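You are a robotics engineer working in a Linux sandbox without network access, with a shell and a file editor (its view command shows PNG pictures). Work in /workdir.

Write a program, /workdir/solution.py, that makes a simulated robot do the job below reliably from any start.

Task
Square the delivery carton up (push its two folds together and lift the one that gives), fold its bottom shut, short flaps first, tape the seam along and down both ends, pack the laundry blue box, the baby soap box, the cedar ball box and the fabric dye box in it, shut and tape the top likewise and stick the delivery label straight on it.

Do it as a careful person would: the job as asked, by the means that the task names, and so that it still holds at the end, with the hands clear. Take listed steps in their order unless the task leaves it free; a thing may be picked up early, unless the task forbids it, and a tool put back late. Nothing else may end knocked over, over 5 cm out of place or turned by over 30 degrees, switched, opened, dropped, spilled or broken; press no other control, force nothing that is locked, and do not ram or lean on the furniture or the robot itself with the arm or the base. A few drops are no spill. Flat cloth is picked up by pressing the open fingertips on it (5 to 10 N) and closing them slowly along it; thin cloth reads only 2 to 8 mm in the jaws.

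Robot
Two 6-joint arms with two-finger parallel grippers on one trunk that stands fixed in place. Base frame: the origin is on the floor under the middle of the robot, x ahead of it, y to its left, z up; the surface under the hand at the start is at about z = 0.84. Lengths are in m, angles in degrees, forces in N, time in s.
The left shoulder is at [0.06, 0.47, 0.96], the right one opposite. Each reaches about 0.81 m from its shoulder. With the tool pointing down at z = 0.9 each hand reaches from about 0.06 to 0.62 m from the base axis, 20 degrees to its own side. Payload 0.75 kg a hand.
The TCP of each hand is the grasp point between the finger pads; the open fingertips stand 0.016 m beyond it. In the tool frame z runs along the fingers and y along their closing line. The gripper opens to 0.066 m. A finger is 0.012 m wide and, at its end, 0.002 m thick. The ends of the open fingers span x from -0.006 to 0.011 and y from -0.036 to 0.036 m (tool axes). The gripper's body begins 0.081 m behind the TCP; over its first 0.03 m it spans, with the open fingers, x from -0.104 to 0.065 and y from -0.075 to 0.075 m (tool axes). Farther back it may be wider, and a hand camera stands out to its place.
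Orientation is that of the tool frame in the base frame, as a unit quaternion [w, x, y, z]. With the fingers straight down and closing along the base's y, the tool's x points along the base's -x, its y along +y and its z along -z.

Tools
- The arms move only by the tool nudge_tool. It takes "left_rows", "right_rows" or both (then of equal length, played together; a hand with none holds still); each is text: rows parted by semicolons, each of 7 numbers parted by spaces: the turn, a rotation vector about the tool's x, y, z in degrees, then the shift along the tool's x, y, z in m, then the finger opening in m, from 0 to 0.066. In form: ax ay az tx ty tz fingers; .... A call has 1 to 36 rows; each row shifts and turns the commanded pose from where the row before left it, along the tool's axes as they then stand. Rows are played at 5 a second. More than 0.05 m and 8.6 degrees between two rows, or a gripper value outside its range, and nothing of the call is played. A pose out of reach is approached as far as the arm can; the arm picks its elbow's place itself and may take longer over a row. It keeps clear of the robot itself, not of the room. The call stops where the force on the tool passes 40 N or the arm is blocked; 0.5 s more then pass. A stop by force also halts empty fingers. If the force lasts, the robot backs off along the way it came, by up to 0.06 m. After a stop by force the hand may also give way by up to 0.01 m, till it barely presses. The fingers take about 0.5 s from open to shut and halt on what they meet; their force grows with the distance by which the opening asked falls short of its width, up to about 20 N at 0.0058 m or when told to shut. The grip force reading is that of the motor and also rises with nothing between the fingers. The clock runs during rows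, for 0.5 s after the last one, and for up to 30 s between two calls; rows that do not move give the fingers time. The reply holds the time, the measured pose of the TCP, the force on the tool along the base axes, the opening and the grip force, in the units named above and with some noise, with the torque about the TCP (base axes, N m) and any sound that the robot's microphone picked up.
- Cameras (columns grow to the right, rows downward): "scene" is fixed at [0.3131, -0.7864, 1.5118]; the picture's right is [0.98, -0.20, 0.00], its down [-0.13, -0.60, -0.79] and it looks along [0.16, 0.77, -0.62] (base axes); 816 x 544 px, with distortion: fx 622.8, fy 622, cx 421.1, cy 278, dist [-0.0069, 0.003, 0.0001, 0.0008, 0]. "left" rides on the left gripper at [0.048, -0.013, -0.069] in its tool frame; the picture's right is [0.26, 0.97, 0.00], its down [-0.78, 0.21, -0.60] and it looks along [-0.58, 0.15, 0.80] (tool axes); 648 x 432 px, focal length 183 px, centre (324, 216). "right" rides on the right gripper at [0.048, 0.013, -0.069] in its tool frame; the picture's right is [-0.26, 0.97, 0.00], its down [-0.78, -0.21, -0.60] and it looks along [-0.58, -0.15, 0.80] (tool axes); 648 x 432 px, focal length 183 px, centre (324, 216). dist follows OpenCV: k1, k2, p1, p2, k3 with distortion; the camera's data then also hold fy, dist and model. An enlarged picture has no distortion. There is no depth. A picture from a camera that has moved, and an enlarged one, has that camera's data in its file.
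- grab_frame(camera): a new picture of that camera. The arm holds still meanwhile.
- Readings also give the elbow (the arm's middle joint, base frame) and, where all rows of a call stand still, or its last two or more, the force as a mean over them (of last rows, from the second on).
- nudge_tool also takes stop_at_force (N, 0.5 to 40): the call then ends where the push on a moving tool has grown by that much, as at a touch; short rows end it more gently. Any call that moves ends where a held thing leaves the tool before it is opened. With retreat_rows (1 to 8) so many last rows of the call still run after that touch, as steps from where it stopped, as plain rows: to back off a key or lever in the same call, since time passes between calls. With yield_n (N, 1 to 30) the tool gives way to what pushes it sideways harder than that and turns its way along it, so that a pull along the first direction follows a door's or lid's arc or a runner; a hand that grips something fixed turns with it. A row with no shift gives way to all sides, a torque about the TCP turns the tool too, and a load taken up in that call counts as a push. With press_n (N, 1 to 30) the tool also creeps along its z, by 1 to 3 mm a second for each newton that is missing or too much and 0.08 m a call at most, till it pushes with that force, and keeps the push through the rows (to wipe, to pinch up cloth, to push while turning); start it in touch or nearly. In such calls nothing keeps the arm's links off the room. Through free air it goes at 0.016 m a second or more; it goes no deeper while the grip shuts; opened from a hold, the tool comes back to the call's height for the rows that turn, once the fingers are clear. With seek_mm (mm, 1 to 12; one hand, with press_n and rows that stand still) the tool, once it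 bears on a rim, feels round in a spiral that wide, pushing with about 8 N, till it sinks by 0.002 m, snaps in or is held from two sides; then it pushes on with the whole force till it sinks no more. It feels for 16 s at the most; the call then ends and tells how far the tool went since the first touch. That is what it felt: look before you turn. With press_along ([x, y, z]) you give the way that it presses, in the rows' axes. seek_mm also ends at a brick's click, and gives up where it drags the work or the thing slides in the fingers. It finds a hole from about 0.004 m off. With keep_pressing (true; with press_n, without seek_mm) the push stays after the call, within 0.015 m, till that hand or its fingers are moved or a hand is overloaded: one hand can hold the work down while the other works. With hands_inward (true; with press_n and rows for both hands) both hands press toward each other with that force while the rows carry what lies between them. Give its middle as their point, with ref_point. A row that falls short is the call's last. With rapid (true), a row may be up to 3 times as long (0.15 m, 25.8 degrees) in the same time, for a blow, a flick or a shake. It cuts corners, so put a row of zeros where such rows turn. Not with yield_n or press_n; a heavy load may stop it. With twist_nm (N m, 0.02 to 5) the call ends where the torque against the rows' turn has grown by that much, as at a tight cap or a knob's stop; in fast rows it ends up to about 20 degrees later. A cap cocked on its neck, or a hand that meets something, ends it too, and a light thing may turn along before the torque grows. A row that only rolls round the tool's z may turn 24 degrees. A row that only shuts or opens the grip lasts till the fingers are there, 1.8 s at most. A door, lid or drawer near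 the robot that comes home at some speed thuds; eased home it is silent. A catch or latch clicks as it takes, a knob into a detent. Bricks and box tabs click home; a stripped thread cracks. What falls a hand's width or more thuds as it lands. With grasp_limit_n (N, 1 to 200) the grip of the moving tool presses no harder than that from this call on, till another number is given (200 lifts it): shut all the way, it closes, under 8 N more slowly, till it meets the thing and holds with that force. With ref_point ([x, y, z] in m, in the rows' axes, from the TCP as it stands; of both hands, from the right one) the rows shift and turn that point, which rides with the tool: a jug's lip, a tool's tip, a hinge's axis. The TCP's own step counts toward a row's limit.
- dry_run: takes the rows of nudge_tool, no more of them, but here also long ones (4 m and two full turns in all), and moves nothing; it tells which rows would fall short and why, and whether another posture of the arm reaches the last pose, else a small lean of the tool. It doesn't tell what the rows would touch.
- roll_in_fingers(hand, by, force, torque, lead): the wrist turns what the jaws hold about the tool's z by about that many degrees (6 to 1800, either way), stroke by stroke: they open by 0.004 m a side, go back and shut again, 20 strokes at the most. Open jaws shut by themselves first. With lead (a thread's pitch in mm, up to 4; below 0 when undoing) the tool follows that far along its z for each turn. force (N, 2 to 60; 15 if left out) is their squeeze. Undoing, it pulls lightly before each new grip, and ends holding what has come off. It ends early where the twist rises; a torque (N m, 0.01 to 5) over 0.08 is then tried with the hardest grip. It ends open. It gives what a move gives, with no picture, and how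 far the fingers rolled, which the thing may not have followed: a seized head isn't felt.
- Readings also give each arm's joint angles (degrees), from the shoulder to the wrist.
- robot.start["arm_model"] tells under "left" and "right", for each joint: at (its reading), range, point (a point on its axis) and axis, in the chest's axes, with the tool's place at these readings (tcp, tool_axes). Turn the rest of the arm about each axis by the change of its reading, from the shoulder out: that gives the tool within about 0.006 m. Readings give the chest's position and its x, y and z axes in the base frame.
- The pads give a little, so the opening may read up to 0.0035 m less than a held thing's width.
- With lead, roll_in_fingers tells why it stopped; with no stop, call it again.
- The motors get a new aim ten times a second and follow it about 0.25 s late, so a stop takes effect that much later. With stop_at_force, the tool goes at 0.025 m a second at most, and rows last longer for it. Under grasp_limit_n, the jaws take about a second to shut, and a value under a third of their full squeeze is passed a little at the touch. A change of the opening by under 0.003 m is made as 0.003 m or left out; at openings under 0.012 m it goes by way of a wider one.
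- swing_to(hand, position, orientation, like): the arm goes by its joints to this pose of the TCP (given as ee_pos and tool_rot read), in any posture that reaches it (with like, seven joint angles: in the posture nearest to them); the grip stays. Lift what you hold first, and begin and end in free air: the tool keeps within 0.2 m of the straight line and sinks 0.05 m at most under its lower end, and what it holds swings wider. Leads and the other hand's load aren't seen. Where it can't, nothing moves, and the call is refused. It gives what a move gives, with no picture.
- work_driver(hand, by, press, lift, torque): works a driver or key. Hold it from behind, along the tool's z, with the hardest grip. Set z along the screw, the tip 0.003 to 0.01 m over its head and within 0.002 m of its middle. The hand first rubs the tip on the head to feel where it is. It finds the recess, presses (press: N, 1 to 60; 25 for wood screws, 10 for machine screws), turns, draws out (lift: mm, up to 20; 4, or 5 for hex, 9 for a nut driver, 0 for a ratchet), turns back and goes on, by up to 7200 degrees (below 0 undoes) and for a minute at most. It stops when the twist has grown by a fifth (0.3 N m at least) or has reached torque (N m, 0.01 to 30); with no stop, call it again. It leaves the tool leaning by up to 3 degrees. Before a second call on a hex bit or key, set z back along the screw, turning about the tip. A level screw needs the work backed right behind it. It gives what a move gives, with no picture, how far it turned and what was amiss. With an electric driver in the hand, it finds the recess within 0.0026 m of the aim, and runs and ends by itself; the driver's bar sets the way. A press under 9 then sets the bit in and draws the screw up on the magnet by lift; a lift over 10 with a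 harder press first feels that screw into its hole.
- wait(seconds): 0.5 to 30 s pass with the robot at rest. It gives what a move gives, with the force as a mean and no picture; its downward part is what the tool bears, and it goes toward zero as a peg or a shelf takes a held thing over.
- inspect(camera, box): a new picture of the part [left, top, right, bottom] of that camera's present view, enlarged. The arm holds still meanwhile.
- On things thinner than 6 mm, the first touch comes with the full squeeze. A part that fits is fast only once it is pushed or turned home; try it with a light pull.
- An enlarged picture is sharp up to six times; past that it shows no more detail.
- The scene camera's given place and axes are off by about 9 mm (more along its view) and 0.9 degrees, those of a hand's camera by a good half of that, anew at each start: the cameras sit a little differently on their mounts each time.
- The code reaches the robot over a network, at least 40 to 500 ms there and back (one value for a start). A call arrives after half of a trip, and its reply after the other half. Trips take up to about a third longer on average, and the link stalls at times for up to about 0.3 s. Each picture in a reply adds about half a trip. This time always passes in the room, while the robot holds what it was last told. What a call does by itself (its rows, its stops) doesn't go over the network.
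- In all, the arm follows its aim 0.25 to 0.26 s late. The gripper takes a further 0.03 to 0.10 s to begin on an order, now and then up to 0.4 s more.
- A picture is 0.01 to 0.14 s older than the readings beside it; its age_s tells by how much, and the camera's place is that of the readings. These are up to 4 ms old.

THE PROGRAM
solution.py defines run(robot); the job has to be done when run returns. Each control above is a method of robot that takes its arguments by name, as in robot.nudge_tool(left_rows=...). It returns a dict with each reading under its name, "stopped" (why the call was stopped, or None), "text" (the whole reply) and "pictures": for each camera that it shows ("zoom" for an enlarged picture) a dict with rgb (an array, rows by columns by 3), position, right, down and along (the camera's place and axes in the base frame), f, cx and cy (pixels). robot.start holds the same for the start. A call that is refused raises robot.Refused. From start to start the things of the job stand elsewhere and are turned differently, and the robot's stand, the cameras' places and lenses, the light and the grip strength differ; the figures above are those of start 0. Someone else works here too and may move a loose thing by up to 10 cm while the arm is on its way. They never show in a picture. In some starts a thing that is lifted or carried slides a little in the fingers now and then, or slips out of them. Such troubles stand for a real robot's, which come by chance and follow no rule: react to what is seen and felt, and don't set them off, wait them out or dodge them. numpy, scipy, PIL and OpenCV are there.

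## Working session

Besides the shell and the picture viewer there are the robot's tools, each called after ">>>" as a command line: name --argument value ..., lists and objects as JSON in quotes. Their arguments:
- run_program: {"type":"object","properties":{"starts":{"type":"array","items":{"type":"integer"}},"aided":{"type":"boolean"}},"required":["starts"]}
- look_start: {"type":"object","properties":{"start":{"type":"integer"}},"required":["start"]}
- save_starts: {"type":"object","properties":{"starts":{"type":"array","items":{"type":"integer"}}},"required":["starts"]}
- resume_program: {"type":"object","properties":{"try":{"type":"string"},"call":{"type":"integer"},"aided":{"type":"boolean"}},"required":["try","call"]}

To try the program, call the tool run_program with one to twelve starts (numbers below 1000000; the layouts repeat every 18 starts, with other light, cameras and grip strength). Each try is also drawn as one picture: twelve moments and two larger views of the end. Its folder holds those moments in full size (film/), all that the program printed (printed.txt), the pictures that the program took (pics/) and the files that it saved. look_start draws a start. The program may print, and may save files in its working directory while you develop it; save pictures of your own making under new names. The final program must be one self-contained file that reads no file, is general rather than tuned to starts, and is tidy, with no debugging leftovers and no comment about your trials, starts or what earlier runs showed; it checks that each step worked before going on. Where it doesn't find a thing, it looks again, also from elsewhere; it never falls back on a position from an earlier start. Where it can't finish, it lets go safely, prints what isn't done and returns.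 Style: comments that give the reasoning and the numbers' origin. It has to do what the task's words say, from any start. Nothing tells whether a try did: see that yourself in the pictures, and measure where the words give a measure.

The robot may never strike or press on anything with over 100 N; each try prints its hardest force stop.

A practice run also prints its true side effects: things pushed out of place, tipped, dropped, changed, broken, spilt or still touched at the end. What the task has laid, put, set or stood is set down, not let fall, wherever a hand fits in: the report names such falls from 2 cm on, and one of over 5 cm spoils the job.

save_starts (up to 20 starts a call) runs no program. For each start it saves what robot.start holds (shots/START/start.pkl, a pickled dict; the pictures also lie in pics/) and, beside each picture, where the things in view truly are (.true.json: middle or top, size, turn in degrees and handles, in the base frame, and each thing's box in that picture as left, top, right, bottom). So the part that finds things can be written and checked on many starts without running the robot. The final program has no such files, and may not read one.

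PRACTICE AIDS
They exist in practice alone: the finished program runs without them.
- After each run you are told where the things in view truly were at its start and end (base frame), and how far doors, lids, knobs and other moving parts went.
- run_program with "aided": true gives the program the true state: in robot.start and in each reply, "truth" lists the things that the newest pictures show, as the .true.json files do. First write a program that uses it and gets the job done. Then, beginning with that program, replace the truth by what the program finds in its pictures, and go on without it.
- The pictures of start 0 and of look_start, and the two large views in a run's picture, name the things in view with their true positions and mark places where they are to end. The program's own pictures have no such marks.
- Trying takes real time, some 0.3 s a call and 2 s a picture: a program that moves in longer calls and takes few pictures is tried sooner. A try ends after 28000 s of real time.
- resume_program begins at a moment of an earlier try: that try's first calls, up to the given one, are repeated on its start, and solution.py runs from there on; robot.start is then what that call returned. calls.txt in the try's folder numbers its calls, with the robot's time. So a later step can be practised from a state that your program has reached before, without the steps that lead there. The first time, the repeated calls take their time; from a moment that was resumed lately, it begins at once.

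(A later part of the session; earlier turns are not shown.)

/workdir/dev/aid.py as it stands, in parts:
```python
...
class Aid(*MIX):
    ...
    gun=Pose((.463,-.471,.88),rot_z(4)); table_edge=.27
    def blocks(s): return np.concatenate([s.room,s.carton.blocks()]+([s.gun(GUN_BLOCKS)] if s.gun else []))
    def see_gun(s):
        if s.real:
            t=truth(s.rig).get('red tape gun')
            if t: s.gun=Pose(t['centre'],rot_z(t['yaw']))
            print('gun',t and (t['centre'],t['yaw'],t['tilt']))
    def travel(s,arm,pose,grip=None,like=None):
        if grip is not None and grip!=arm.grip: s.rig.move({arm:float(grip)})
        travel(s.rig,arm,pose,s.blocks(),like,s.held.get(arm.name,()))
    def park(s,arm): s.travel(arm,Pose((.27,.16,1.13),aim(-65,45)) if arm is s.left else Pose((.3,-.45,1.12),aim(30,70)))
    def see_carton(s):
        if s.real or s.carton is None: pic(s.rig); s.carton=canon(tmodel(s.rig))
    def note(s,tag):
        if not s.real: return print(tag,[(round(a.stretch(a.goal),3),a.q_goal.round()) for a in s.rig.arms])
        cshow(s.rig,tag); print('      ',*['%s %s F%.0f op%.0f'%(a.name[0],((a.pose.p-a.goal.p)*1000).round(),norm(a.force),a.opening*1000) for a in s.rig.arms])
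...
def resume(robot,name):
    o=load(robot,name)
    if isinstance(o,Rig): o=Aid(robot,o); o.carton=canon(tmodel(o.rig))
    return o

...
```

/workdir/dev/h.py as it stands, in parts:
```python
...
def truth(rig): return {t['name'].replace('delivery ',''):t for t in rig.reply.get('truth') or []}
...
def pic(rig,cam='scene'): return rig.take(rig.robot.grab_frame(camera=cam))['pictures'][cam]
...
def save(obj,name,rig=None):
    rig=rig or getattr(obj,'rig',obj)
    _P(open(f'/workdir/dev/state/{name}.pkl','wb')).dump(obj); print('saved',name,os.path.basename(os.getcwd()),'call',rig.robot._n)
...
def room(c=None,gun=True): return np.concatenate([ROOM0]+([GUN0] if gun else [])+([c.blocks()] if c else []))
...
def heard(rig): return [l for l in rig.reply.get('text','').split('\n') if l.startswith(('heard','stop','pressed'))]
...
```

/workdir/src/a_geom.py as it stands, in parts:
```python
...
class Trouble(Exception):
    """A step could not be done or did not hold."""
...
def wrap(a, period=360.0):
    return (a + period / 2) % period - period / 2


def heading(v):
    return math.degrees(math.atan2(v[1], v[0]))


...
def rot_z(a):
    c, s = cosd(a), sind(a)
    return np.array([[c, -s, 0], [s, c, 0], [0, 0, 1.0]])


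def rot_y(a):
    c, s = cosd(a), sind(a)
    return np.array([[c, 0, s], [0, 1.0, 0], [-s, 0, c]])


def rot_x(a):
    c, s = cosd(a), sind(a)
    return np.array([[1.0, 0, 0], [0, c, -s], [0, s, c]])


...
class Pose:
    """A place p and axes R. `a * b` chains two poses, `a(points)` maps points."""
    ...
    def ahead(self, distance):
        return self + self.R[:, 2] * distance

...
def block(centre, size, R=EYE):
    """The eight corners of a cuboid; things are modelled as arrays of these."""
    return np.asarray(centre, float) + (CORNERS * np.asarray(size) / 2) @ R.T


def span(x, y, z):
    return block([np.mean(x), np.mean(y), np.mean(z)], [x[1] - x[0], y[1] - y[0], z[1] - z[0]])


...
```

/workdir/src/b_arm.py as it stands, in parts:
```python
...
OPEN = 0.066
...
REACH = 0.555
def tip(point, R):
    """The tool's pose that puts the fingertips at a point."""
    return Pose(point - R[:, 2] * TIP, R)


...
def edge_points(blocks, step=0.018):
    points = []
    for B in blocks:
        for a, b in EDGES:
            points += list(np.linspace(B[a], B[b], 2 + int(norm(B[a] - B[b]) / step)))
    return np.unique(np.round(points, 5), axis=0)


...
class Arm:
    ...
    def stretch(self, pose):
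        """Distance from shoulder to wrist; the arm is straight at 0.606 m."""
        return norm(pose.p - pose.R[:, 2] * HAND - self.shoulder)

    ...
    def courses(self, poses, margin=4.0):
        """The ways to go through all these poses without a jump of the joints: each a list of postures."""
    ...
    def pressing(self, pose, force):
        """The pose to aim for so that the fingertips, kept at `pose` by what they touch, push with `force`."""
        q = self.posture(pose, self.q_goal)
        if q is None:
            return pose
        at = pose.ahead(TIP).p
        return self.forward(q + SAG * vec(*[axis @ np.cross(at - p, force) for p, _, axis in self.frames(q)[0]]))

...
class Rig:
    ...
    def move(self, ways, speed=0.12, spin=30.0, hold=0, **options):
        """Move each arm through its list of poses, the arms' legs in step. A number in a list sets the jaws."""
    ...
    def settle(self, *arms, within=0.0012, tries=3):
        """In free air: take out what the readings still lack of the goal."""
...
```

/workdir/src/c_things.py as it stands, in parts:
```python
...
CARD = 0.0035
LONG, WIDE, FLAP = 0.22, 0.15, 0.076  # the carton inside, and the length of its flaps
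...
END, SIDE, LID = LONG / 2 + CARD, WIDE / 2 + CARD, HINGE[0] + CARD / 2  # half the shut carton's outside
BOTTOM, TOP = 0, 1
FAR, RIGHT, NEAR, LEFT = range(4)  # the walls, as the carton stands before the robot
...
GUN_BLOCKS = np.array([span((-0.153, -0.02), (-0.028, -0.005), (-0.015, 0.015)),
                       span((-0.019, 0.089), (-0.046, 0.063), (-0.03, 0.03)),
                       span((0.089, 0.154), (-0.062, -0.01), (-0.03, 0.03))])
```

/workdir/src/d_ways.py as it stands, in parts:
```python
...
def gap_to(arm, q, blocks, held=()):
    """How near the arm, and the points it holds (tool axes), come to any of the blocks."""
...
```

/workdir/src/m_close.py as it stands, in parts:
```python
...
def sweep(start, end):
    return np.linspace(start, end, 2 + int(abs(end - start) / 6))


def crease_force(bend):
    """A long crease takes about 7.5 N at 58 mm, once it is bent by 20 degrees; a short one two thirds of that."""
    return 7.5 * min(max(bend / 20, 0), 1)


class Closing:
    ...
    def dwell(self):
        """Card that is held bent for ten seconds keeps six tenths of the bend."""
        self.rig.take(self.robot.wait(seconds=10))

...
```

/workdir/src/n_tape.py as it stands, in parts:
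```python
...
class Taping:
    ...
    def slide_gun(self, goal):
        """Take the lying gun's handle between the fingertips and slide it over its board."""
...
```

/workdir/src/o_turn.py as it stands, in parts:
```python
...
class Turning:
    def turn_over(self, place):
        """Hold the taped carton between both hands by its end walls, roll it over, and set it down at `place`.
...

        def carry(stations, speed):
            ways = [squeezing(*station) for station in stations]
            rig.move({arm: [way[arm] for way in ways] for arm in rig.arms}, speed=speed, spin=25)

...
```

```bash
cd /workdir
tail -1 runs/076_start0/calls.txt
cat > src/p_pack.py <<'E'
from o_turn import *
# ---------------------------------------------------------------- packing

SPREAD = -40  # where the long flaps rest after spreading
LEAN = 18  # the right hand holds a box leaning this far along it, so that its camera block fits in the carton


class Packing:
    def spread_long_flaps(self):
        """The hand is as wide as the carton, so both long flaps are bent outward first, at once for balance.

        A finger's edge lies across each flap's rim and presses toward the crease, so that friction holds it there."""
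        carton, rig, left, right = self.carton, self.rig, self.left, self.right

        def at(arm, angle, share, dip):
            if arm is left:
                flap, R, edge = carton.flap(FAR, angle), aim(carton.seam - 207, dip), vec(0.0155, -0.035, -0.008)
            else:
                flap, R, edge = carton.flap(NEAR, angle), aim(carton.seam - 90, 58), vec(0.0155, 0, -0.008)
            pose = Pose(flap((-0.07 * arm.side, FLAP, -CARD / 2)) - R @ edge, R)
            force = flap.R @ vec(0, -np.interp(-angle, (20, 65), (5, 1)), 0.76 * crease_force(-angle))
            return arm.pressing(pose, force * share)

        dip = next((dip for dip in range(50, 34, -3) if left.stretch(at(left, 0, 0, dip) + 0.02 * Z) < REACH), 34)
        inward = {arm: carton.pose.R[:, 1] * arm.side for arm in rig.arms}
        for arm in (right, left):
            self.travel(arm, at(arm, 0, 0, dip) + 0.025 * Z + 0.004 * inward[arm], OPEN)
        rig.settle(*rig.arms)
        rig.move({arm: at(arm, 0, 0, dip) + 0.003 * Z for arm in rig.arms}, speed=0.04)
        self.note(f'hook {dip}')
        for a, b in ((0, -20), (-20, -45), (-45, -70)):
            rig.move({arm: [at(arm, angle, 1, dip) for angle in sweep(a, b)] for arm in rig.arms}, speed=0.05)
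            self.note(f'spread {b}')
        self.dwell()
        rig.move({arm: [at(arm, angle, 0, dip) + 0.004 * Z for angle in sweep(-64, -34)] + [at(arm, -34, 0, dip) + 0.03 * Z]
                  for arm in rig.arms}, speed=0.08)
        carton.flaps[TOP, [FAR, NEAR]] = SPREAD

    def carry(self, arm, box):
        """Note that the hand now holds the box."""
        box.holder, box.in_hand = arm, arm.goal.inv() * box.pose
        arm.load = (0.06, box.in_hand.p)
        self.held[arm.name] = box.in_hand(edge_points([block((0, 0, 0), box.size)], 0.03))

    def let_go(self, arm, box):
        box.pose, box.holder = arm.goal * box.in_hand, None
        arm.load, self.held[arm.name] = None, ()

    def pick_box(self, box):
        """The left hand takes the box by its rear half, with the camera block trailing."""
        rig, left = self.rig, self.left
        others = self.blocks(without=box)
        options = []
        for flip, dip, skew in itertools.product((0, 180), (50, 46, 54, 43), (0, 8, -8, 16, -16)):
            frame = box.pose * Pose(R=rot_z(flip))
            pose = tip(frame((-0.014, 0, box.size[2] / 2 - 0.021)), frame.R @ aim(skew, dip, 180))
            way = [pose + 0.07 * Z, pose + 0.035 * Z, pose]
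            for course in left.courses(way):
                gap = min(gap_to(left, q, others) for q in course)
                options.append((1000 * min(gap, 0.01) - abs(skew) / 6 - abs(dip - 50) / 6
                                - 500 * max(0, max(map(left.stretch, way)) - REACH), frame, pose, course[0], gap, dip, skew))
        if not options:
            raise Trouble(f'the {box.name} is out of reach')
        _, box.pose, pose, like, *info = max(options, key=lambda option: option[0])
        print('pick', box.name, info, like.round(), left.stretch(pose))
        self.travel(left, pose + 0.07 * Z, OPEN, like)
        rig.move({left: pose + 0.03 * Z}, speed=0.1)
        rig.settle(left)
        rig.move({left: [pose, 0.0]}, speed=0.05, hold=2)
        self.carry(left, box)
        rig.move({left: pose + 0.07 * Z}, speed=0.08)

    def hand_over(self, box):
        """Only the right arm reaches down into the carton; it takes the box from the left hand by its other half."""
        rig, left, right = self.rig, self.left, self.right
        grip = tip(vec(0.021, 0, box.size[2] / 2 - 0.012), aim(180, 90 - LEAN))
        place = Pose((min(self.table_edge + 0.03, 0.35), -0.01, 1.07), aim(-90, 0) @ rot_y(-90 - 10))
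        self.travel(left, place * box.in_hand.inv())
        rig.settle(left)
        box.pose = left.pose * box.in_hand
        self.see_held(box)
        take = box.pose * grip
        self.travel(right, take.ahead(-0.035), OPEN, like=vec(60, 0, 90, 0, 90, -20))
        rig.settle(right)
        rig.move({right: [take, 0.0]}, speed=0.04, hold=2)
        self.let_go(left, box)
        self.carry(right, box)
        rig.move({left: [OPEN, left.goal.ahead(-0.06)]})

    def stow(self, box, end, side):
        """Set the box down in a quarter of the carton. The hand leans toward the middle both ways."""
        carton, rig, right = self.carton, self.rig, self.right
        floor = 2 * CARD - LID

        def at(x, y, height):
            R = rot_x(15 * side) @ rot_z(90 + 90 * end)
            return carton.pose * Pose((x * end, y * side, floor + box.size[2] / 2 + height), R) * box.in_hand.inv()

        way = [at(0.04, 0.022, 0.1), at(0.046, 0.028, 0.05), at(0.046, 0.032, 0.012)]
        self.travel(right, way[0], like=vec(40, 0, 90, 0, 90, -13 + 90 * end))
        rig.settle(right)
        rig.move({right: way[1]}, speed=0.08)
        rig.settle(right)
        rig.move({right: way[2]}, speed=0.04)
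        self.note('low')
        self.let_go(right, box)
        rig.move({right: float(box.size[1] + 0.008)}, hold=1)
        rig.move({right: way[1::-1]}, speed=0.08)
        box.pose = carton.pose * Pose((0.046 * end, 0.032 * side, floor + box.size[2] / 2))
E
cat >> src/c_things.py <<'E'


class Box:
    """One of the goods; its x runs along its length."""

    def __init__(self, name, size, pose):
        self.name, self.size, self.pose = name, vec(*size), pose
        self.holder = self.in_hand = None

    def blocks(self):
        return self.pose(block((0, 0, 0), self.size))[None]
E
python3 - <<'E'
p='/workdir/dev/aid.py'; s=open(p).read()
s=s.replace("    def blocks(s): return np.concatenate([s.room,s.carton.blocks()]+([s.gun(GUN_BLOCKS)] if s.gun else []))",
"""    boxes=()
    def blocks(s,without=None): return np.concatenate([s.room,s.carton.blocks()]+([s.gun(GUN_BLOCKS)] if s.gun else [])+[b.blocks() for b in s.boxes if b is not without and not b.holder])
    def see_boxes(s):
        T=truth(s.rig)
        if not s.boxes:
            s.boxes=[Box(n,z,Pose(p,rot_z(-89))) for n,z,p in (('laundry blue box',(.07,.042,.036),(.439,.193,.869)),('baby soap box',(.08,.046,.034),(.442,.083,.868)),('cedar ball box',(.074,.044,.038),(.354,.191,.87)),('fabric dye box',(.066,.04,.032),(.357,.081,.867)))]
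            s.room=np.concatenate([s.room[:3],s.room[5:],[span((.533,.651),(.087,.197),(.84,.926)),span((.509,.62),(.103,.179),(.922,.928))]])
        for b in s.boxes:
            if s.real and b.name in T and not b.holder: b.pose=Pose(T[b.name]['centre'],rot_z(T[b.name]['yaw']))
    def see_held(s,b): s.tbox(b,'held')
    def tbox(s,b,tag):
        if not s.real: return
        t=truth(s.rig).get(b.name)
        if not t: pic(s.rig); t=truth(s.rig).get(b.name)
        if not t: return print(tag,b.name,'unseen')
        P=b.holder.pose*b.in_hand if b.holder else b.pose
        print(tag,b.name[:4],'off',(P.inv()(t['centre'])*1000).round(),'yaw',round(wrap(t['yaw']-heading(P.R[:,0]),180)),'tilt',t['tilt'],'op',[round(a.opening*1000) for a in s.rig.arms],*heard(s.rig))""")
open(p,'w').write(s)
p='/workdir/src/o_turn.py'; s=open(p).read()
s=s.replace("def carry(stations, speed)","def bear(stations, speed)").replace("carry(","bear(")
open(p,'w').write(s)
E
cat > solution.py <<'E'
import sys; sys.path.insert(0,'/workdir/dev')
from aid import *
def run(robot):
    j=resume(robot,'flipped'); g=j.rig; L,R=g.arms; j.see_boxes()
    j.spread_long_flaps(); j.park(L); j.park(R); j.see_carton(); j.note('spread'); save(j,"spread")
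    if j.real: return
    j.carton.flaps[TOP,[FAR,NEAR]]=SPREAD
    for b,end,side in zip(j.boxes,(1,-1,1,-1),(-1,-1,1,1)):
        j.pick_box(b); j.hand_over(b); j.stow(b,end,side)
E
python3 dev/dry.py -v 2>&1 | cut -c1-220 | tail -42
```

```text
204 378.4 s grab_frame
NEAR run:5 spread_long_flaps:29 arms 60 room 60 carton 39 stretch 577
NEAR run:5 spread_long_flaps:32 arms 60 room 60 carton 31 stretch 577
NEAR run:5 spread_long_flaps:32 arms 60 room 60 carton 40 stretch 581
NEAR run:5 spread_long_flaps:32 arms 60 room 60 carton 49 stretch 581
NEAR run:5 spread_long_flaps:35 arms 60 room 60 carton 50 stretch 589
NEAR run:9 hand_over:85 arms 17 room 60 carton 135 stretch 594
NEAR run:9 hand_over:88 arms 2 room 60 carton 154 stretch 456
NEAR run:9 pick_box:67 arms 60 room 8 carton 133 stretch 447
NEAR run:9 pick_box:69 arms 60 room 0 carton 134 stretch 442
NEAR run:9 pick_box:71 arms 60 room 2 carton 133 stretch 452
NEAR run:9 hand_over:85 arms 22 room 60 carton 134 stretch 594
NEAR run:9 hand_over:85 arms 17 room 60 carton 136 stretch 595
NEAR run:9 hand_over:88 arms 2 room 60 carton 155 stretch 456
NEAR run:9 hand_over:85 arms 17 room 60 carton 133 stretch 593
NEAR run:9 hand_over:88 arms 2 room 60 carton 153 stretch 455
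hook 34 [(0.573, array([-47.,  41.,  49., -45.,  51.,  58.])), (0.383, array([ 64.,  -9., 113., -23.,  51.,  46.]))]
spread -20 [(0.577, array([-43.,  45.,  47., -45.,  53.,  60.])), (0.361, array([ 67., -12., 118., -24.,  51.,  50.]))]
spread -45 [(0.581, array([-41.,  48.,  44., -47.,  55.,  63.])), (0.333, array([ 71., -15., 124., -27.,  50.,  56.]))]
spread -70 [(0.58, array([-39.,  50.,  45., -49.,  54.,  67.])), (0.306, array([ 73., -15., 131., -31.,  46.,  63.]))]
spread [(0.391, array([-50., -23., 111., -14.,  49.,  19.])), (0.392, array([ -4., -33., 111.,  11.,  86., -34.]))]
pick laundry blue box [np.float64(0.012428849561253785), 50, 0] [-18.  14. 103. -46.  58. -86.] 0.40268408173561193
low [(0.45, array([ -47.,   -2.,   95.,  -41.,   53., -121.])), (0.414, array([ 38.,  15., 105.,  22.,  44., -97.]))]
pick baby soap box [np.float64(0.003088045980157217), 43, 0] [-30.  22.  95. -55.  50. -89.] 0.4387721606053276
low [(0.421, array([ -44.,   -4.,  103.,  -54.,   48., -109.])), (0.435, array([ 50.,  19., 100., -27.,  57., 127.]))]
pick cedar ball box [np.float64(0.014428849561254009), 50, 0] [-23.   0. 121. -49.  51. -85.] 0.32587348064625044
low [(0.45, array([ -47.,   -2.,   95.,  -41.,   53., -122.])), (0.458, array([ 37.,  23.,  93.,  21.,  77., -86.]))]
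pick fabric dye box [np.float64(0.008428849561253782), 50, 0] [ -39.   11.  108.  -46.   43. -100.] 0.38335986682687195
low [(0.449, array([ -47.,   -2.,   96.,  -41.,   53., -121.])), (0.475, array([ 48.,  26.,  88., -12.,  85., 110.]))]
dry ok
```

```bash
cd /workdir && python3 - <<'E'
p='/workdir/src/p_pack.py'; s=open(p).read()
s=s.replace("for flip, dip, skew in itertools.product((0, 180), (50, 46, 54, 43), (0, 8, -8, 16, -16)):","for flip, dip, skew, bank in itertools.product((0, 180), (50, 45, 55), (0, 8, -8, 16, -16), (0, 8, -8)):")
s=s.replace("frame.R @ aim(skew, dip, 180))","frame.R @ rot_x(bank) @ aim(skew, dip, 180))")
s=s.replace("- abs(skew) / 6 - abs(dip - 50) / 6","- abs(skew) / 6 - abs(bank) / 3 - abs(dip - 50) / 6").replace("gap, dip, skew))","gap, dip, skew, bank))")
s=s.replace("-0.01, 1.07), aim(-90, 0) @ rot_y(-90 - 10))","0.0, 1.04), rot_z(-90) @ rot_y(12))")
s=s.replace("rig.move({left: [OPEN, left.goal.ahead(-0.06)]})","rig.move({left: [OPEN, left.goal - box.pose.R[:, 0] * 0.07]})")
s=s.replace("flap((-0.07 * arm.side","flap((-0.08 * arm.side")
s=s.replace("""        dip = next((dip for dip in range(50, 34, -3) if left.stretch(at(left, 0, 0, dip) + 0.02 * Z) < REACH), 34)""",
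"""        dip = next((dip for dip in range(50, 32, -3) if left.stretch(at(left, -45, 1, dip)) < REACH), 32)""")
open(p,'w').write(s)
E
cat > solution.py <<'E'
import sys; sys.path.insert(0,'/workdir/dev')
from aid import *
def run(robot):
    j=resume(robot,'taped'); g=j.rig; L,R=g.arms; j.see_boxes()
    j.slide_gun(j.gun-.045*Y); j.see_gun()
    j.turn_over(Pose((.365,-.135,0),rot_z(127))); j.park(L); j.park(R); j.see_carton(); save(j,"flipped")
    j.spread_long_flaps(); j.park(L); j.park(R); j.see_carton(); j.note('spread'); save(j,"spread")
    if j.real: return
    for b,end,side in zip(j.boxes,(1,-1,1,-1),(-1,-1,1,1)):
        j.pick_box(b); j.hand_over(b); j.stow(b,end,side)
E
python3 dev/dry.py -v 2>&1 | cut -c1-200 | grep -v "^squeezed\|^lifted\|^rolled\|^down\|^off" | tail -32
```

```text
NEAR run:10 pick_box:69 arms 60 room 4 carton 78 stretch 452
NEAR run:10 hand_over:85 arms 13 room 60 carton 75 stretch 499
NEAR run:10 hand_over:88 arms 12 room 60 carton 116 stretch 515
hook 50 [(0.55, array([-49.,  31.,  61., -24.,  55.,  39.])), (0.4, array([ 67.,  -5., 108., -20.,  50.,  40.]))]
spread -20 [(0.549, array([-45.,  32.,  61., -25.,  56.,  43.])), (0.377, array([ 70.,  -8., 114., -22.,  49.,  44.]))]
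spread -45 [(0.547, array([-42.,  34.,  62., -28.,  55.,  47.])), (0.348, array([ 73., -11., 121., -25.,  47.,  49.]))]
spread -70 [(0.541, array([-41.,  35.,  65., -31.,  52.,  52.])), (0.32, array([ 75., -12., 127., -28.,  43.,  55.]))]
spread [(0.391, array([-50., -23., 111., -14.,  49.,  19.])), (0.392, array([ -4., -33., 111.,  11.,  86., -34.]))]
pick laundry blue box [np.float64(0.012428849561253785), 50, 0, 0] [-18.  14. 103. -46.  58. -86.] 0.40268408173561193
low [(0.47, array([ -50.,    3.,   90.,  -19.,   67., -136.])), (0.442, array([  43.,   20.,   98.,   22.,   48., -100.]))]
pick baby soap box [np.float64(0.004216082054980367), 55, 8, 0] [ -35.   21.   91.  -34.   48. -115.] 0.4479776825008422
low [(0.477, array([ -54.,    3.,   87.,  -10.,   68., -149.])), (0.457, array([ 54.,  23.,  93., -26.,  57., 122.]))]
pick cedar ball box [np.float64(0.014428849561254009), 50, 0, 0] [-23.   0. 121. -49.  51. -85.] 0.32587348064625044
low [(0.47, array([ -50.,    3.,   89.,  -19.,   67., -136.])), (0.486, array([ 42.,  28.,  85.,  19.,  81., -88.]))]
pick fabric dye box [np.float64(0.008428849561253782), 50, 0, 0] [ -39.   11.  108.  -46.   43. -100.] 0.38335986682687195
low [(0.468, array([ -50.,    3.,   90.,  -19.,   66., -135.])), (0.498, array([ 52.,  31.,  81., -14.,  88., 106.]))]
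dry ok
```

>>> resume_program --try "075_start0" --call 172 --aided true

```text
start 0: the program ran to its end; ended at 413 s after 49 calls; force stops 0; side effects: none; picture: runs/077_start0/film.png
truly, at the start (base frame, m): laundry blue box middle [0.439, 0.193, 0.869], turned -89.0 degrees; delivery carton inside top [0.4, -0.115, 0.918], turned -90.0 degrees; baby soap box middle [0.442, 0.083, 0.868], turned -89.0 degrees; cedar ball box middle [0.354, 0.191, 0.87], turned -89.0 degrees; fabric dye box middle [0.357, 0.081, 0.867], turned -89.0 degrees; delivery label middle [0.566, 0.141, 0.926], turned -89.0 degrees; delivery carton left bottom flap middle [0.36, -0.08, 0.848], turned to 0.0 degrees (shut 90.0, open 0.0); goods board middle [0.486, 0.139, 0.845], turned -89.0 degrees; delivery carton front bottom flap middle [0.356, -0.115, 0.842], turned to 0.0 degrees (shut 90.0, open 0.0); delivery carton left wall middle [0.445, -0.08, 0.848], turned to 2.0 degrees (shut 90.0, open 0.0); delivery carton back bottom flap middle [0.356, -0.265, 0.851], turned to 0.0 degrees (shut 90.0, open 0.0); label feeder middle [0.592, 0.142, 0.888], turned -89.0 degrees; delivery carton right bottom flap middle [0.36, -0.3, 0.844], turned to -0.0 degrees (shut 90.0, open 0.0); delivery carton back wall middle [0.445, -0.265, 0.851], turned to 178.0 degrees (shut 90.0, open 0.0); delivery carton left top flap middle [0.53, -0.08, 0.848], turned to 0.0 degrees (shut 90.0, open 0.0); delivery carton front top flap middle [0.534, -0.115, 0.842], turned to 0.0 degrees (shut 90.0, open 0.0)
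truly, at the end (base frame, m): delivery carton middle [0.305, -0.181, 0.892], turned 126.0 degrees; laundry blue box middle [0.439, 0.193, 0.869], turned -89.0 degrees; delivery carton inside top [0.367, -0.136, 0.848], turned 126.0 degrees; baby soap box middle [0.442, 0.084, 0.868], turned -88.0 degrees; cedar ball box middle [0.354, 0.191, 0.87], turned -89.0 degrees; fabric dye box middle [0.357, 0.081, 0.867], turned -89.0 degrees; delivery label middle [0.566, 0.141, 0.926], turned -89.0 degrees; red tape gun middle [0.321, -0.512, 0.88], turned 6.0 degrees; delivery carton right top flap middle [0.301, -0.043, 0.977], turned to 1.4 degrees (shut 90.0, open 0.0); delivery carton front top flap middle [0.283, -0.196, 0.97], turned to -45.2 degrees (shut 90.0, open 0.0); delivery carton left top flap middle [0.431, -0.223, 0.977], turned to 1.4 degrees (shut 90.0, open 0.0); delivery carton right wall middle [0.3, -0.043, 0.892], turned to 87.6 degrees (shut 90.0, open 0.0); tape gun board middle [0.463, -0.473, 0.845], turned -86.0 degrees; delivery carton back top flap middle [0.45, -0.069, 0.967], turned to -50.7 degrees (shut 90.0, open 0.0); delivery carton left wall middle [0.431, -0.224, 0.892], turned to 87.6 degrees (shut 90.0, open 0.0); goods board middle [0.486, 0.139, 0.845], turned -89.0 degrees
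truly, parts that move: delivery carton left bottom flap turns from 90 (shut) to 0 (open) degrees: 0 at the start, 0 to 90 on the way, 89.9 at the end; delivery carton front bottom flap turns from 90 (shut) to 0 (open) degrees: 0 at the start, 0 to 90.3 on the way, 90.2 at the end; delivery carton left wall turns from 90 (shut) to 0 (open) degrees: 2 at the start, 2 to 87.6 on the way, 87.6 at the end; delivery carton back bottom flap turns from 90 (shut) to 0 (open) degrees: 0 at the start, 0 to 90.1 on the way, 90 at the end; delivery carton right bottom flap turns from 90 (shut) to 0 (open) degrees: -0 at the start, -0 to 90 on the way, 89.9 at the end; delivery carton back wall turns from 90 (shut) to 0 (open) degrees: 178 at the start, 92.4 to 178 on the way, 92.4 at the end; delivery carton left top flap turns from 90 (shut) to 0 (open) degrees: 0 at the start, 0 to 1.5 on the way, 1.4 at the end; delivery carton front top flap turns from 90 (shut) to 0 (open) degrees: 0 at the start, -78.3 to 0.6 on the way, -45.2 at the end
gun ([0.321, -0.512, 0.88], 6.0, 0)
squeezed n=24 C=[ 0.375 -0.188  0.967] s=124.5 tilt=0 sh=92 up=[90 90 90 90.] dn=[1 1 1 0.]
       l [-2.  1. -5.] F17 op32 r [ 4. -5.  0.] F15 op32
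lifted n=25 C=[ 0.375 -0.188  1.011] s=124.3 tilt=1 sh=92 up=[90 90 90 90.] dn=[1 1 1 1.]
       l [-1.  2. -4.] F10 op32 r [ 3. -6. -0.] F17 op32
rolled n=26 C=[ 0.4   -0.151  0.995] s=125.3 tilt=60 sh=92 up=[90 90 90 90.] dn=[1 1 1 2.]
       l [-3. -1. -3.] F10 op32 r [ 4. -7.  3.] F7 op32
rolled n=27 C=[ 0.398 -0.131  0.952] s=125.3 tilt=59 sh=88 up=[1 1 1 2.] dn=[90 90 90 90.]
       l [-3. -1. -2.] F10 op32 r [ 5. -7.  1.] F8 op32
rolled n=28 C=[ 0.366 -0.134  0.93 ] s=125.5 tilt=2 sh=88 up=[1 1 0 2.] dn=[90 90 90 90.]
       l [-1. -0. -2.] F11 op32 r [ 5. -8. -0.] F14 op32
down n=29 C=[ 0.365 -0.134  0.892] s=126.0 tilt=0 sh=88 up=[1 2 0 2.] dn=[90 90 90 90.]
       l [-3. -1.  4.] F24 op31 r [ 5. -7.  6.] F17 op31
off n=31 C=[ 0.365 -0.134  0.892] s=125.9 tilt=0 sh=88 up=[1 1 0 1.] dn=[90 90 90 90.]
       l [2. 1. 0.] F12 op32 r [ 0. -1.  1.] F8 op32
saved flipped 077_start0 call 35
hook 50 n=41 C=[ 0.365 -0.134  0.892] s=126.0 tilt=0 sh=88 up=[0 1 0 1.] dn=[90 90 90 90.]
       l [-1. -0. -2.] F8 op66 r [-1. -0.  0.] F5 op66
spread -20 n=42 C=[ 0.366 -0.134  0.892] s=125.5 tilt=0 sh=88 up=[-19   1 -18   1.] dn=[90 90 90 90.]
       l [-10.  -9.   5.] F19 op66 r [4. 1. 2.] F17 op66
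spread -45 n=43 C=[ 0.366 -0.134  0.892] s=125.4 tilt=0 sh=88 up=[-45   1 -41   1.] dn=[90 90 90 90.]
       l [-12. -11.   9.] F10 op66 r [4. 1. 4.] F20 op66
spread -70 n=44 C=[ 0.366 -0.134  0.892] s=125.5 tilt=0 sh=88 up=[-84   1 -76   1.] dn=[90 90 90 90.]
       l [-2. -4.  7.] F7 op66 r [3. 1. 7.] F12 op66
spread n=50 C=[ 0.366 -0.133  0.892] s=125.7 tilt=0 sh=88 up=[-51   1 -45   1.] dn=[90 90 90 90.]
       l [ 0. -0. -2.] F9 op66 r [ 1. -0. -0.] F11 op66
saved spread 077_start0 call 50
```

```bash
cd /workdir
tail -1 runs/077_start0/calls.txt
sed -i 's/for a, b in ((0, -20), (-20, -45), (-45, -70)):/for a, b in ((0, -64),):/; s/^SPREAD = -40/SPREAD = -43/' src/p_pack.py
cat > solution.py <<'E'
import sys; sys.path.insert(0,'/workdir/dev')
from aid import *
def run(robot):
    j=resume(robot,'spread'); g=j.rig; L,R=g.arms; j.see_boxes()
    if not j.real: j.carton.pose=Pose((.366,-.133,.892),rot_z(125.7))
    for b,end,side in zip(j.boxes,(1,-1,1,-1),(-1,-1,1,1)):
        j.pick_box(b); j.tbox(b,'picked'); j.hand_over(b); j.tbox(b,'handed'); j.stow(b,end,side); j.tbox(b,'stowed')
    pic(g,'right'); j.park(R); j.park(L); j.see_carton(); j.note('packed'); save(j,'packed')
E
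python3 dev/dry.py 2>&1 | cut -c1-200 | tail
```

```text
221 412.6 s grab_frame
NEAR run:7 pick_box:69 arms 60 room 4 carton 71 stretch 437
dry ok
```

>>> resume_program --try "077_start0" --call 221 --aided true

```text
start 0: the program ran to its end; ended at 592 s after 119 calls; force stops 0; side effects: none; picture: runs/078_start0/film.png
truly, at the start (base frame, m): laundry blue box middle [0.439, 0.193, 0.869], turned -89.0 degrees; delivery carton inside top [0.4, -0.115, 0.918], turned -90.0 degrees; baby soap box middle [0.442, 0.083, 0.868], turned -89.0 degrees; cedar ball box middle [0.354, 0.191, 0.87], turned -89.0 degrees; fabric dye box middle [0.357, 0.081, 0.867], turned -89.0 degrees; delivery label middle [0.566, 0.141, 0.926], turned -89.0 degrees; delivery carton left bottom flap middle [0.36, -0.08, 0.848], turned to 0.0 degrees (shut 90.0, open 0.0); goods board middle [0.486, 0.139, 0.845], turned -89.0 degrees; delivery carton front bottom flap middle [0.356, -0.115, 0.842], turned to 0.0 degrees (shut 90.0, open 0.0); delivery carton left wall middle [0.445, -0.08, 0.848], turned to 2.0 degrees (shut 90.0, open 0.0); delivery carton back bottom flap middle [0.356, -0.265, 0.851], turned to 0.0 degrees (shut 90.0, open 0.0); label feeder middle [0.592, 0.142, 0.888], turned -89.0 degrees; delivery carton right bottom flap middle [0.36, -0.3, 0.844], turned to -0.0 degrees (shut 90.0, open 0.0); delivery carton back wall middle [0.445, -0.265, 0.851], turned to 178.0 degrees (shut 90.0, open 0.0); delivery carton left top flap middle [0.53, -0.08, 0.848], turned to 0.0 degrees (shut 90.0, open 0.0); delivery carton front top flap middle [0.534, -0.115, 0.842], turned to 0.0 degrees (shut 90.0, open 0.0)
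truly, at the end (base frame, m): delivery carton middle [0.305, -0.181, 0.892], turned 126.0 degrees; laundry blue box middle [0.371, -0.08, 0.865], turned -55.0 degrees; delivery carton inside top [0.367, -0.136, 0.848], turned 126.0 degrees; baby soap box middle [0.416, -0.144, 0.864], turned 129.0 degrees; cedar ball box middle [0.318, -0.122, 0.866], turned -53.0 degrees; fabric dye box middle [0.362, -0.186, 0.863], turned 126.0 degrees; delivery label middle [0.566, 0.141, 0.926], turned -89.0 degrees; red tape gun middle [0.321, -0.512, 0.88], turned 6.0 degrees; delivery carton right top flap middle [0.301, -0.043, 0.977], turned to 1.5 degrees (shut 90.0, open 0.0); delivery carton front top flap middle [0.283, -0.197, 0.97], turned to -45.0 degrees (shut 90.0, open 0.0); delivery carton left top flap middle [0.431, -0.223, 0.977], turned to 1.3 degrees (shut 90.0, open 0.0); delivery carton right wall middle [0.3, -0.043, 0.892], turned to 87.6 degrees (shut 90.0, open 0.0); tape gun board middle [0.463, -0.473, 0.845], turned -86.0 degrees; delivery carton back top flap middle [0.45, -0.068, 0.967], turned to -50.5 degrees (shut 90.0, open 0.0); delivery carton left wall middle [0.431, -0.224, 0.892], turned to 87.6 degrees (shut 90.0, open 0.0); goods board middle [0.486, 0.139, 0.845], turned -88.0 degrees
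truly, parts that move: delivery carton left bottom flap turns from 90 (shut) to 0 (open) degrees: 0 at the start, 0 to 90 on the way, 89.7 at the end; delivery carton front bottom flap turns from 90 (shut) to 0 (open) degrees: 0 at the start, 0 to 90.3 on the way, 90 at the end; delivery carton left wall turns from 90 (shut) to 0 (open) degrees: 2 at the start, 2 to 87.6 on the way, 87.6 at the end; delivery carton back bottom flap turns from 90 (shut) to 0 (open) degrees: 0 at the start, 0 to 90.1 on the way, 90 at the end; delivery carton right bottom flap turns from 90 (shut) to 0 (open) degrees: -0 at the start, -0 to 90 on the way, 89.7 at the end; delivery carton back wall turns from 90 (shut) to 0 (open) degrees: 178 at the start, 92.4 to 178 on the way, 92.4 at the end; delivery carton left top flap turns from 90 (shut) to 0 (open) degrees: 0 at the start, 0 to 1.5 on the way, 1.3 at the end; delivery carton front top flap turns from 90 (shut) to 0 (open) degrees: 0 at the start, -78.3 to 0.6 on the way, -45 at the end
pick laundry blue box [np.float64(0.012428849561253785), 50, 0, 0] [-18.  14. 103. -46.  58. -86.] 0.40268408173561193
picked laun off [2. 3. 0.] yaw -1 tilt 0 op [42, 66]
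held laun off [4. 1. 1.] yaw -1 tilt 12 op [42, 66]
handed laun off [ 4.  1. -0.] yaw -1 tilt 11 op [66, 42]
low n=17 C=[ 0.366 -0.133  0.892] s=125.8 tilt=0 sh=88 up=[-51   1 -45   1.] dn=[90 90 90 90.]
       l [-1.  1. -1.] F9 op66 r [-1.  0.  1.] F6 op42
stowed laun off [-6. -4.  0.] yaw -1 tilt 0 op [66, 50]
pick baby soap box [np.float64(0.004470754857588299), 50, 8, 0] [-33.  19.  95. 138. -44.  72.] 0.43349294253887044
picked baby off [ 1.  2. -1.] yaw 2 tilt 11 op [47, 50]
held baby off [4. 3. 2.] yaw 6 tilt 16 op [46, 50]
handed baby off [ 4. -1. -1.] yaw 7 tilt 12 op [66, 47]
low n=51 C=[ 0.366 -0.133  0.892] s=125.9 tilt=0 sh=88 up=[-50   1 -45   1.] dn=[90 90 90 90.]
       l [-2.  2. -3.] F7 op66 r [ 0. -0.  0.] F5 op46
stowed baby off [ 8. -3.  0.] yaw 3 tilt 0 op [66, 54]
pick cedar ball box [np.float64(0.014428849561254009), 50, 0, 0] [-23.   0. 121. -49.  51. -85.] 0.32587348064625044
picked ceda off [ 2.  3. -0.] yaw -1 tilt 0 op [43, 54]
held ceda off [ 3.  0. -0.] yaw -1 tilt 10 op [43, 54]
handed ceda off [ 5.  2. -1.] yaw 0 tilt 7 op [66, 43]
low n=82 C=[ 0.366 -0.133  0.892] s=125.9 tilt=0 sh=88 up=[-50   1 -45   1.] dn=[90 90 90 90.]
       l [-0.  0. -3.] F8 op66 r [ 1. -0.  2.] F6 op43
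stowed ceda off [-9. -0. -0.] yaw 1 tilt 0 op [66, 53]
pick fabric dye box [np.float64(0.008428849561253782), 50, 0, 0] [ -39.   11.  108.  -46.   43. -100.] 0.38335986682687195
picked fabr off [-1.  2.  2.] yaw 0 tilt 0 op [39, 53]
held fabr off [1. 1. 1.] yaw 0 tilt 12 op [39, 53]
handed fabr off [2. 1. 3.] yaw 0 tilt 11 op [66, 39]
low n=113 C=[ 0.366 -0.133  0.892] s=125.9 tilt=0 sh=88 up=[-50   1 -45   1.] dn=[90 90 90 90.]
       l [ 0. -0. -2.] F8 op66 r [ 0. -2.  1.] F6 op39
stowed fabr off [ 5.  2. -0.] yaw 0 tilt 0 op [66, 48]
packed n=120 C=[ 0.366 -0.133  0.892] s=125.9 tilt=0 sh=88 up=[-50   1 -45   2.] dn=[90 90 90 90.]
       l [ 1.  0. -1.] F11 op66 r [ 1. -0. -1.] F11 op48
saved packed 078_start0 call 120
```

```bash
cd /workdir
tail -1 runs/078_start0/calls.txt; cat runs/059_start0/solution.py | cut -c1-260; cat runs/059_start0/printed.txt | cut -c1-200
```

```text
338 592.0 s grab_frame
import sys; sys.path.insert(0,'/workdir/dev')
from aid import *
def run(robot):
    j=resume(robot,'stood120')
    j.fold_short_flaps(); j.see_carton(); j.note('shorts')
    j.fold_long_flaps(); j.see_carton(); j.note('longs'); save(j,'creased')
short n=8 C=[ 0.38  -0.182  0.966] s=121.0 tilt=0 sh=92 up=[  0 109   1 110.] dn=[ 0  1 -1 -0.]
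       l [2. 0. 9.] F9 op66 r [0. 3. 4.] F9 op66
shorts n=12 C=[ 0.379 -0.181  0.966] s=121.1 tilt=0 sh=92 up=[ 0 67  1 68.] dn=[ 0  1 -1 -0.]
       l [ 0.  0. -0.] F8 op66 r [ 1. -0. -2.] F19 op66
wedge n=17 C=[ 0.378 -0.179  0.966] s=120.9 tilt=0 sh=92 up=[ 0 87 -1 88.] dn=[ 0  1 -1 -0.]
       l [-1.  1.  3.] F8 op66 r [-1.  2.  4.] F11 op38
far 50 n=25 C=[ 0.377 -0.18   0.966] s=121.5 tilt=0 sh=92 up=[43 90 -1 91.] dn=[-0  1 -0 -0.]
       l [17. 10. 12.] F14 op0 r [-2.  1.  1.] F6 op38
far 50 down n=26 C=[ 0.377 -0.18   0.966] s=121.5 tilt=0 sh=92 up=[45 90 -1 91.] dn=[-0  1 -0 -0.]
       l [10.  6. 14.] F11 op0 r [-2.  1.  1.] F7 op38
out n=27 C=[ 0.356 -0.193  0.966] s=128.4 tilt=0 sh=92 up=[20 86 -1 78.] dn=[-1  1 -0 -0.]
       l [5. 3. 1.] F4 op0 r [ 0.  0. -1.] F15 op31
far 90 n=28 C=[ 0.335 -0.21   0.966] s=135.7 tilt=0 sh=92 up=[19 86 -1 77.] dn=[-2  1 -0 -0.]
       l [ 0.  1. -0.] F4 op0 r [ 0. -0. -1.] F12 op31
near 90 n=32 C=[ 0.342 -0.211  0.966] s=136.7 tilt=0 sh=90 up=[13 78 14 78.] dn=[ 5  1 -0 -0.]
       l [ 7.  5. -3.] F9 op0 r [-3.  2. 31.] F31 op66
longs n=36 C=[ 0.355 -0.21   0.966] s=128.5 tilt=0 sh=90 up=[14 79 -0 79.] dn=[ 5  1 -0 -0.]
       l [3. 1. 2.] F7 op0 r [ 0.  1. -2.] F8 op66
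saved creased 059_start0 call 36
```

```bash
cd /workdir && cat runs/058_start0/solution.py | cut -c1-300; cat runs/058_start0/printed.txt | cut -c1-200 | head -20; grep -n -i "wedge" runs/057_start0/solution.py | cut -c1-300
```

```text
import sys; sys.path.insert(0,'/workdir/dev')
from h import *
def touch(c,i,ang,r,along,RR,opening):
    """pose whose fingers just touch flap i at that angle"""
    m,t,o,length=list(c.walls())[i]
    F=c.pose*Pose(m+Z*HINGE[i%2],np.column_stack([t,Z*cosd(ang)-o*sind(ang),o*cosd(ang)+Z*sind(ang)]))
    P=tip(F((along,r,CARD/2)),RR); pts=finger_points(opening).reshape(7,-1,3)
    pts=np.concatenate([np.linspace(a,b,6).reshape(-1,3) for a,b in zip(pts,pts[1:])])
    q=F.inv()(P(pts)); q=q[(abs(q[:,0])<length/2-CARD)&(q[:,1]<FLAP)&(q[:,1]>0)]; k=q[:,2].argmin()
    return P+F.R[:,2]*(CARD/2-q[k,2]),q[k]
def run(robot):
    g=load(robot,'shorts120'); L,R=g.arms; real=bool(robot.start)
    def see(tag):
        c=cshow(g,tag); print('    ',[((a.pose.p-a.goal.p)*1000).round() for a in g.arms],R.opening); return c
    c=see(''); s=heading(c.pose.R[:,0])
    def at(a,ang):
        r=np.interp(ang,[0,30,90],[.066,.064,.05]); dz=-Z*np.interp(ang,[30,90],[0,.016 if a is L else .008])
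        if a is L: return touch(c,0,ang,r,-.04,aim(s-197,40),0)[0]+dz
        return touch(c,2,ang,r,.02,aim(s-90,np.interp(ang,[0,90],[40,55])),.066)[0]+dz
    print([touch(c,0,a,.066,-.04,aim(s-197,40),0)[1] for a in (0,20,40)])
    def go(a0,a1,arms,**k): g.move({a:[at(a,x) for x in np.linspace(a0,a1,2+abs(a1-a0)//6)] for a in arms},speed=.06,**k)
    W=lambda z: tip(c.pose((0,.008,z)),aim(s-90,90))
    g.move({L:0.0,R:.045})
    travel(g,R,W(.15),room(c)); g.move({R:W(.07)}); g.settle(R)
    g.move({R:W(.045)},speed=.05); g.move({R:.062},hold=1); see('open')
    g.move({R:W(.029)},speed=.03,hold=1); see('wedge'); print(R.force)
    travel(g,L,at(L,-22)+.02*Z,room(c)); g.move({L:at(L,-22)}); g.settle(L)
    LOG=[]
    def log():
        for a in g.arms:
            qc=a.posture(a.sent,a.read)
            if qc is None or not real: continue
            J=a.frames(a.read); p=J[1].p; F=vec(*g.reply[a.name+'_contact_force']); M=vec(*g.reply[a.name+'_torque'])
            tau=vec(*[ax@(np.cross(p-o,F)+M) for o,_,ax in J[0]]); LOG.append((a.name,qc-a.read,tau,a.weight(a.q),F))
    off=vec(0,0,0)
    for ang in (0,5,10,15,20,25,30,35,40,45,50,50,50):
        P=touch(c,0,ang,np.interp(ang,[0,30],[.062,.058]),-.04,aim(s-197,42),0)[0]
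        g.move({L:P+off},speed=.05,hold=1); log(); e=P.p-L.pose.p; off=off+e*.8
        print(ang,canon(tmodel(g)).flaps[1,0],'off',(c.pose.R.T@off*1000).round(),'e',(c.pose.R.T@e*1000).round(),'F',(c.pose.R.T@L.force).round(1),'dq',LOG and LOG[-2][1].round(1),LOG and LOG[-2][2].round(2))
    see('50'); pic(g)
    import pickle; pickle.dump(LOG,open('log.pkl','wb'))
 n=1 C=[ 0.381 -0.183  0.966] s=121.4 tilt=0 sh=92 up=[ 0 83  1 85.] dn=[ 1  1 -0 -0.]
     [array([-0.,  1.,  1.]), array([ 1.,  1., -0.])] 0.066
[array([-0.086,  0.076, -0.004]), array([-0.056,  0.065, -0.001]), array([-0.046,  0.062, -0.003])]
open n=7 C=[ 0.382 -0.184  0.966] s=122.4 tilt=0 sh=92 up=[ 0 83  1 84.] dn=[ 1  1  0 -0.]
     [array([-0.,  2.,  0.]), array([ 1., -2.,  1.])] 0.0588
wedge n=8 C=[ 0.382 -0.185  0.967] s=123.2 tilt=0 sh=92 up=[ 0 96  1 98.] dn=[ 1  1  0 -0.]
     [array([-0.,  2.,  0.]), array([ 1., -2., -1.])] 0.0586
[-1.8 -2.6  2.8]
0 0.4 off [-0. -0.  1.] e [-0. -1.  2.] F [22.9  1.1 -8.5] dq [-0.1 -0.2 -1.3  0.1  0.3 -0.4] [-0.35  2.75  4.54  0.18  4.17  0.  ]
5 0.4 off [-0.  0. -1.] e [-0.  1. -3.] F [13.6  1.3 -4.1] dq [-0.2 -1.5  0.3  0.  -0.8 -0.3] [-0.82  1.3   2.57 -0.14  2.75 -0.03]
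10 3.7 off [ 1.  4. -2.] e [ 1.  4. -1.] F [-6.8 -2.9 -2.5] dq [-0.5 -4.2  2.9 -0.3 -2.   0.1] [ 1.85  2.24  0.41  0.47 -1.    0.01]
15 7.9 off [-0.  7. -5.] e [-1.  4. -3.] F [-27.7  -5.8   8.9] dq [-0.8 -3.4  1.8 -0.2 -1.5 -0.2] [ 3.66 -2.32 -5.14  0.45 -4.96 -0.03]
20 11.7 off [ 0. 11. -8.] e [ 0.  4. -4.] F [-25.3  -6.2   9.5] dq [-1.1 -3.7  3.  -0.4 -2.1  0. ] [ 3.95 -2.97 -5.24  0.54 -4.63  0.05]
25 15.6 off [ -0.  14. -12.] e [-1.  4. -5.] F [-24.6  -6.3  11.4] dq [-1.3 -3.   2.  -0.6 -1.3  0.1] [ 4.22 -4.41 -6.28  0.47 -4.79 -0.02]
30 17.7 off [ -0.  19. -16.] e [-0.  6. -5.] F [-22.4  -6.9  10.6] dq [-1.6 -2.4  1.5 -0.7 -0.8 -0.1] [ 4.83 -4.22 -5.97  0.87 -4.42  0.04]
35 25.0 off [ -1.  21. -20.] e [-1.  4. -5.] F [-23.1  -8.2  11.8] dq [-1.9 -1.6  0.4 -0.4 -0.  -0.5] [ 5.89 -5.16 -6.93  0.92 -4.86 -0.02]
40 37.0 off [ -1.  20. -21.] e [-0. -1. -2.] F [-19.7  -6.7  10.3] dq [-1.6 -1.4  0.4 -0.7 -0.2 -0.2] [ 5.07 -4.64 -6.1   0.77 -4.14 -0.05]
45 42.8 off [ -2.  19. -22.] e [-0. -2. -2.] F [-15.9  -6.9   9.5] dq [-1.5 -1.4  0.7 -0.8 -0.5  0. ] [ 5.11 -4.49 -5.4   0.79 -3.43 -0.04]
50 49.9 off [ -1.  17. -23.] e [ 0. -2. -0.] F [-16.8  -5.2  10.2] dq [-1.4 -1.5  0.8 -0.8 -0.4  0.2] [ 4.07 -4.92 -5.83  0.53 -3.57 -0.03]
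50 50.0 off [ -1.  15. -23.] e [ 0. -2. -0.] F [-19.4  -3.8  11. ] dq [-1.  -1.3  0.  -0.5  0.5 -0.2] [ 3.3  -5.22 -6.51  0.43 -4.05  0.02]
26:    g.move({R:W(.029)},speed=.03,hold=1); see('wedge'); print(R.force)
```

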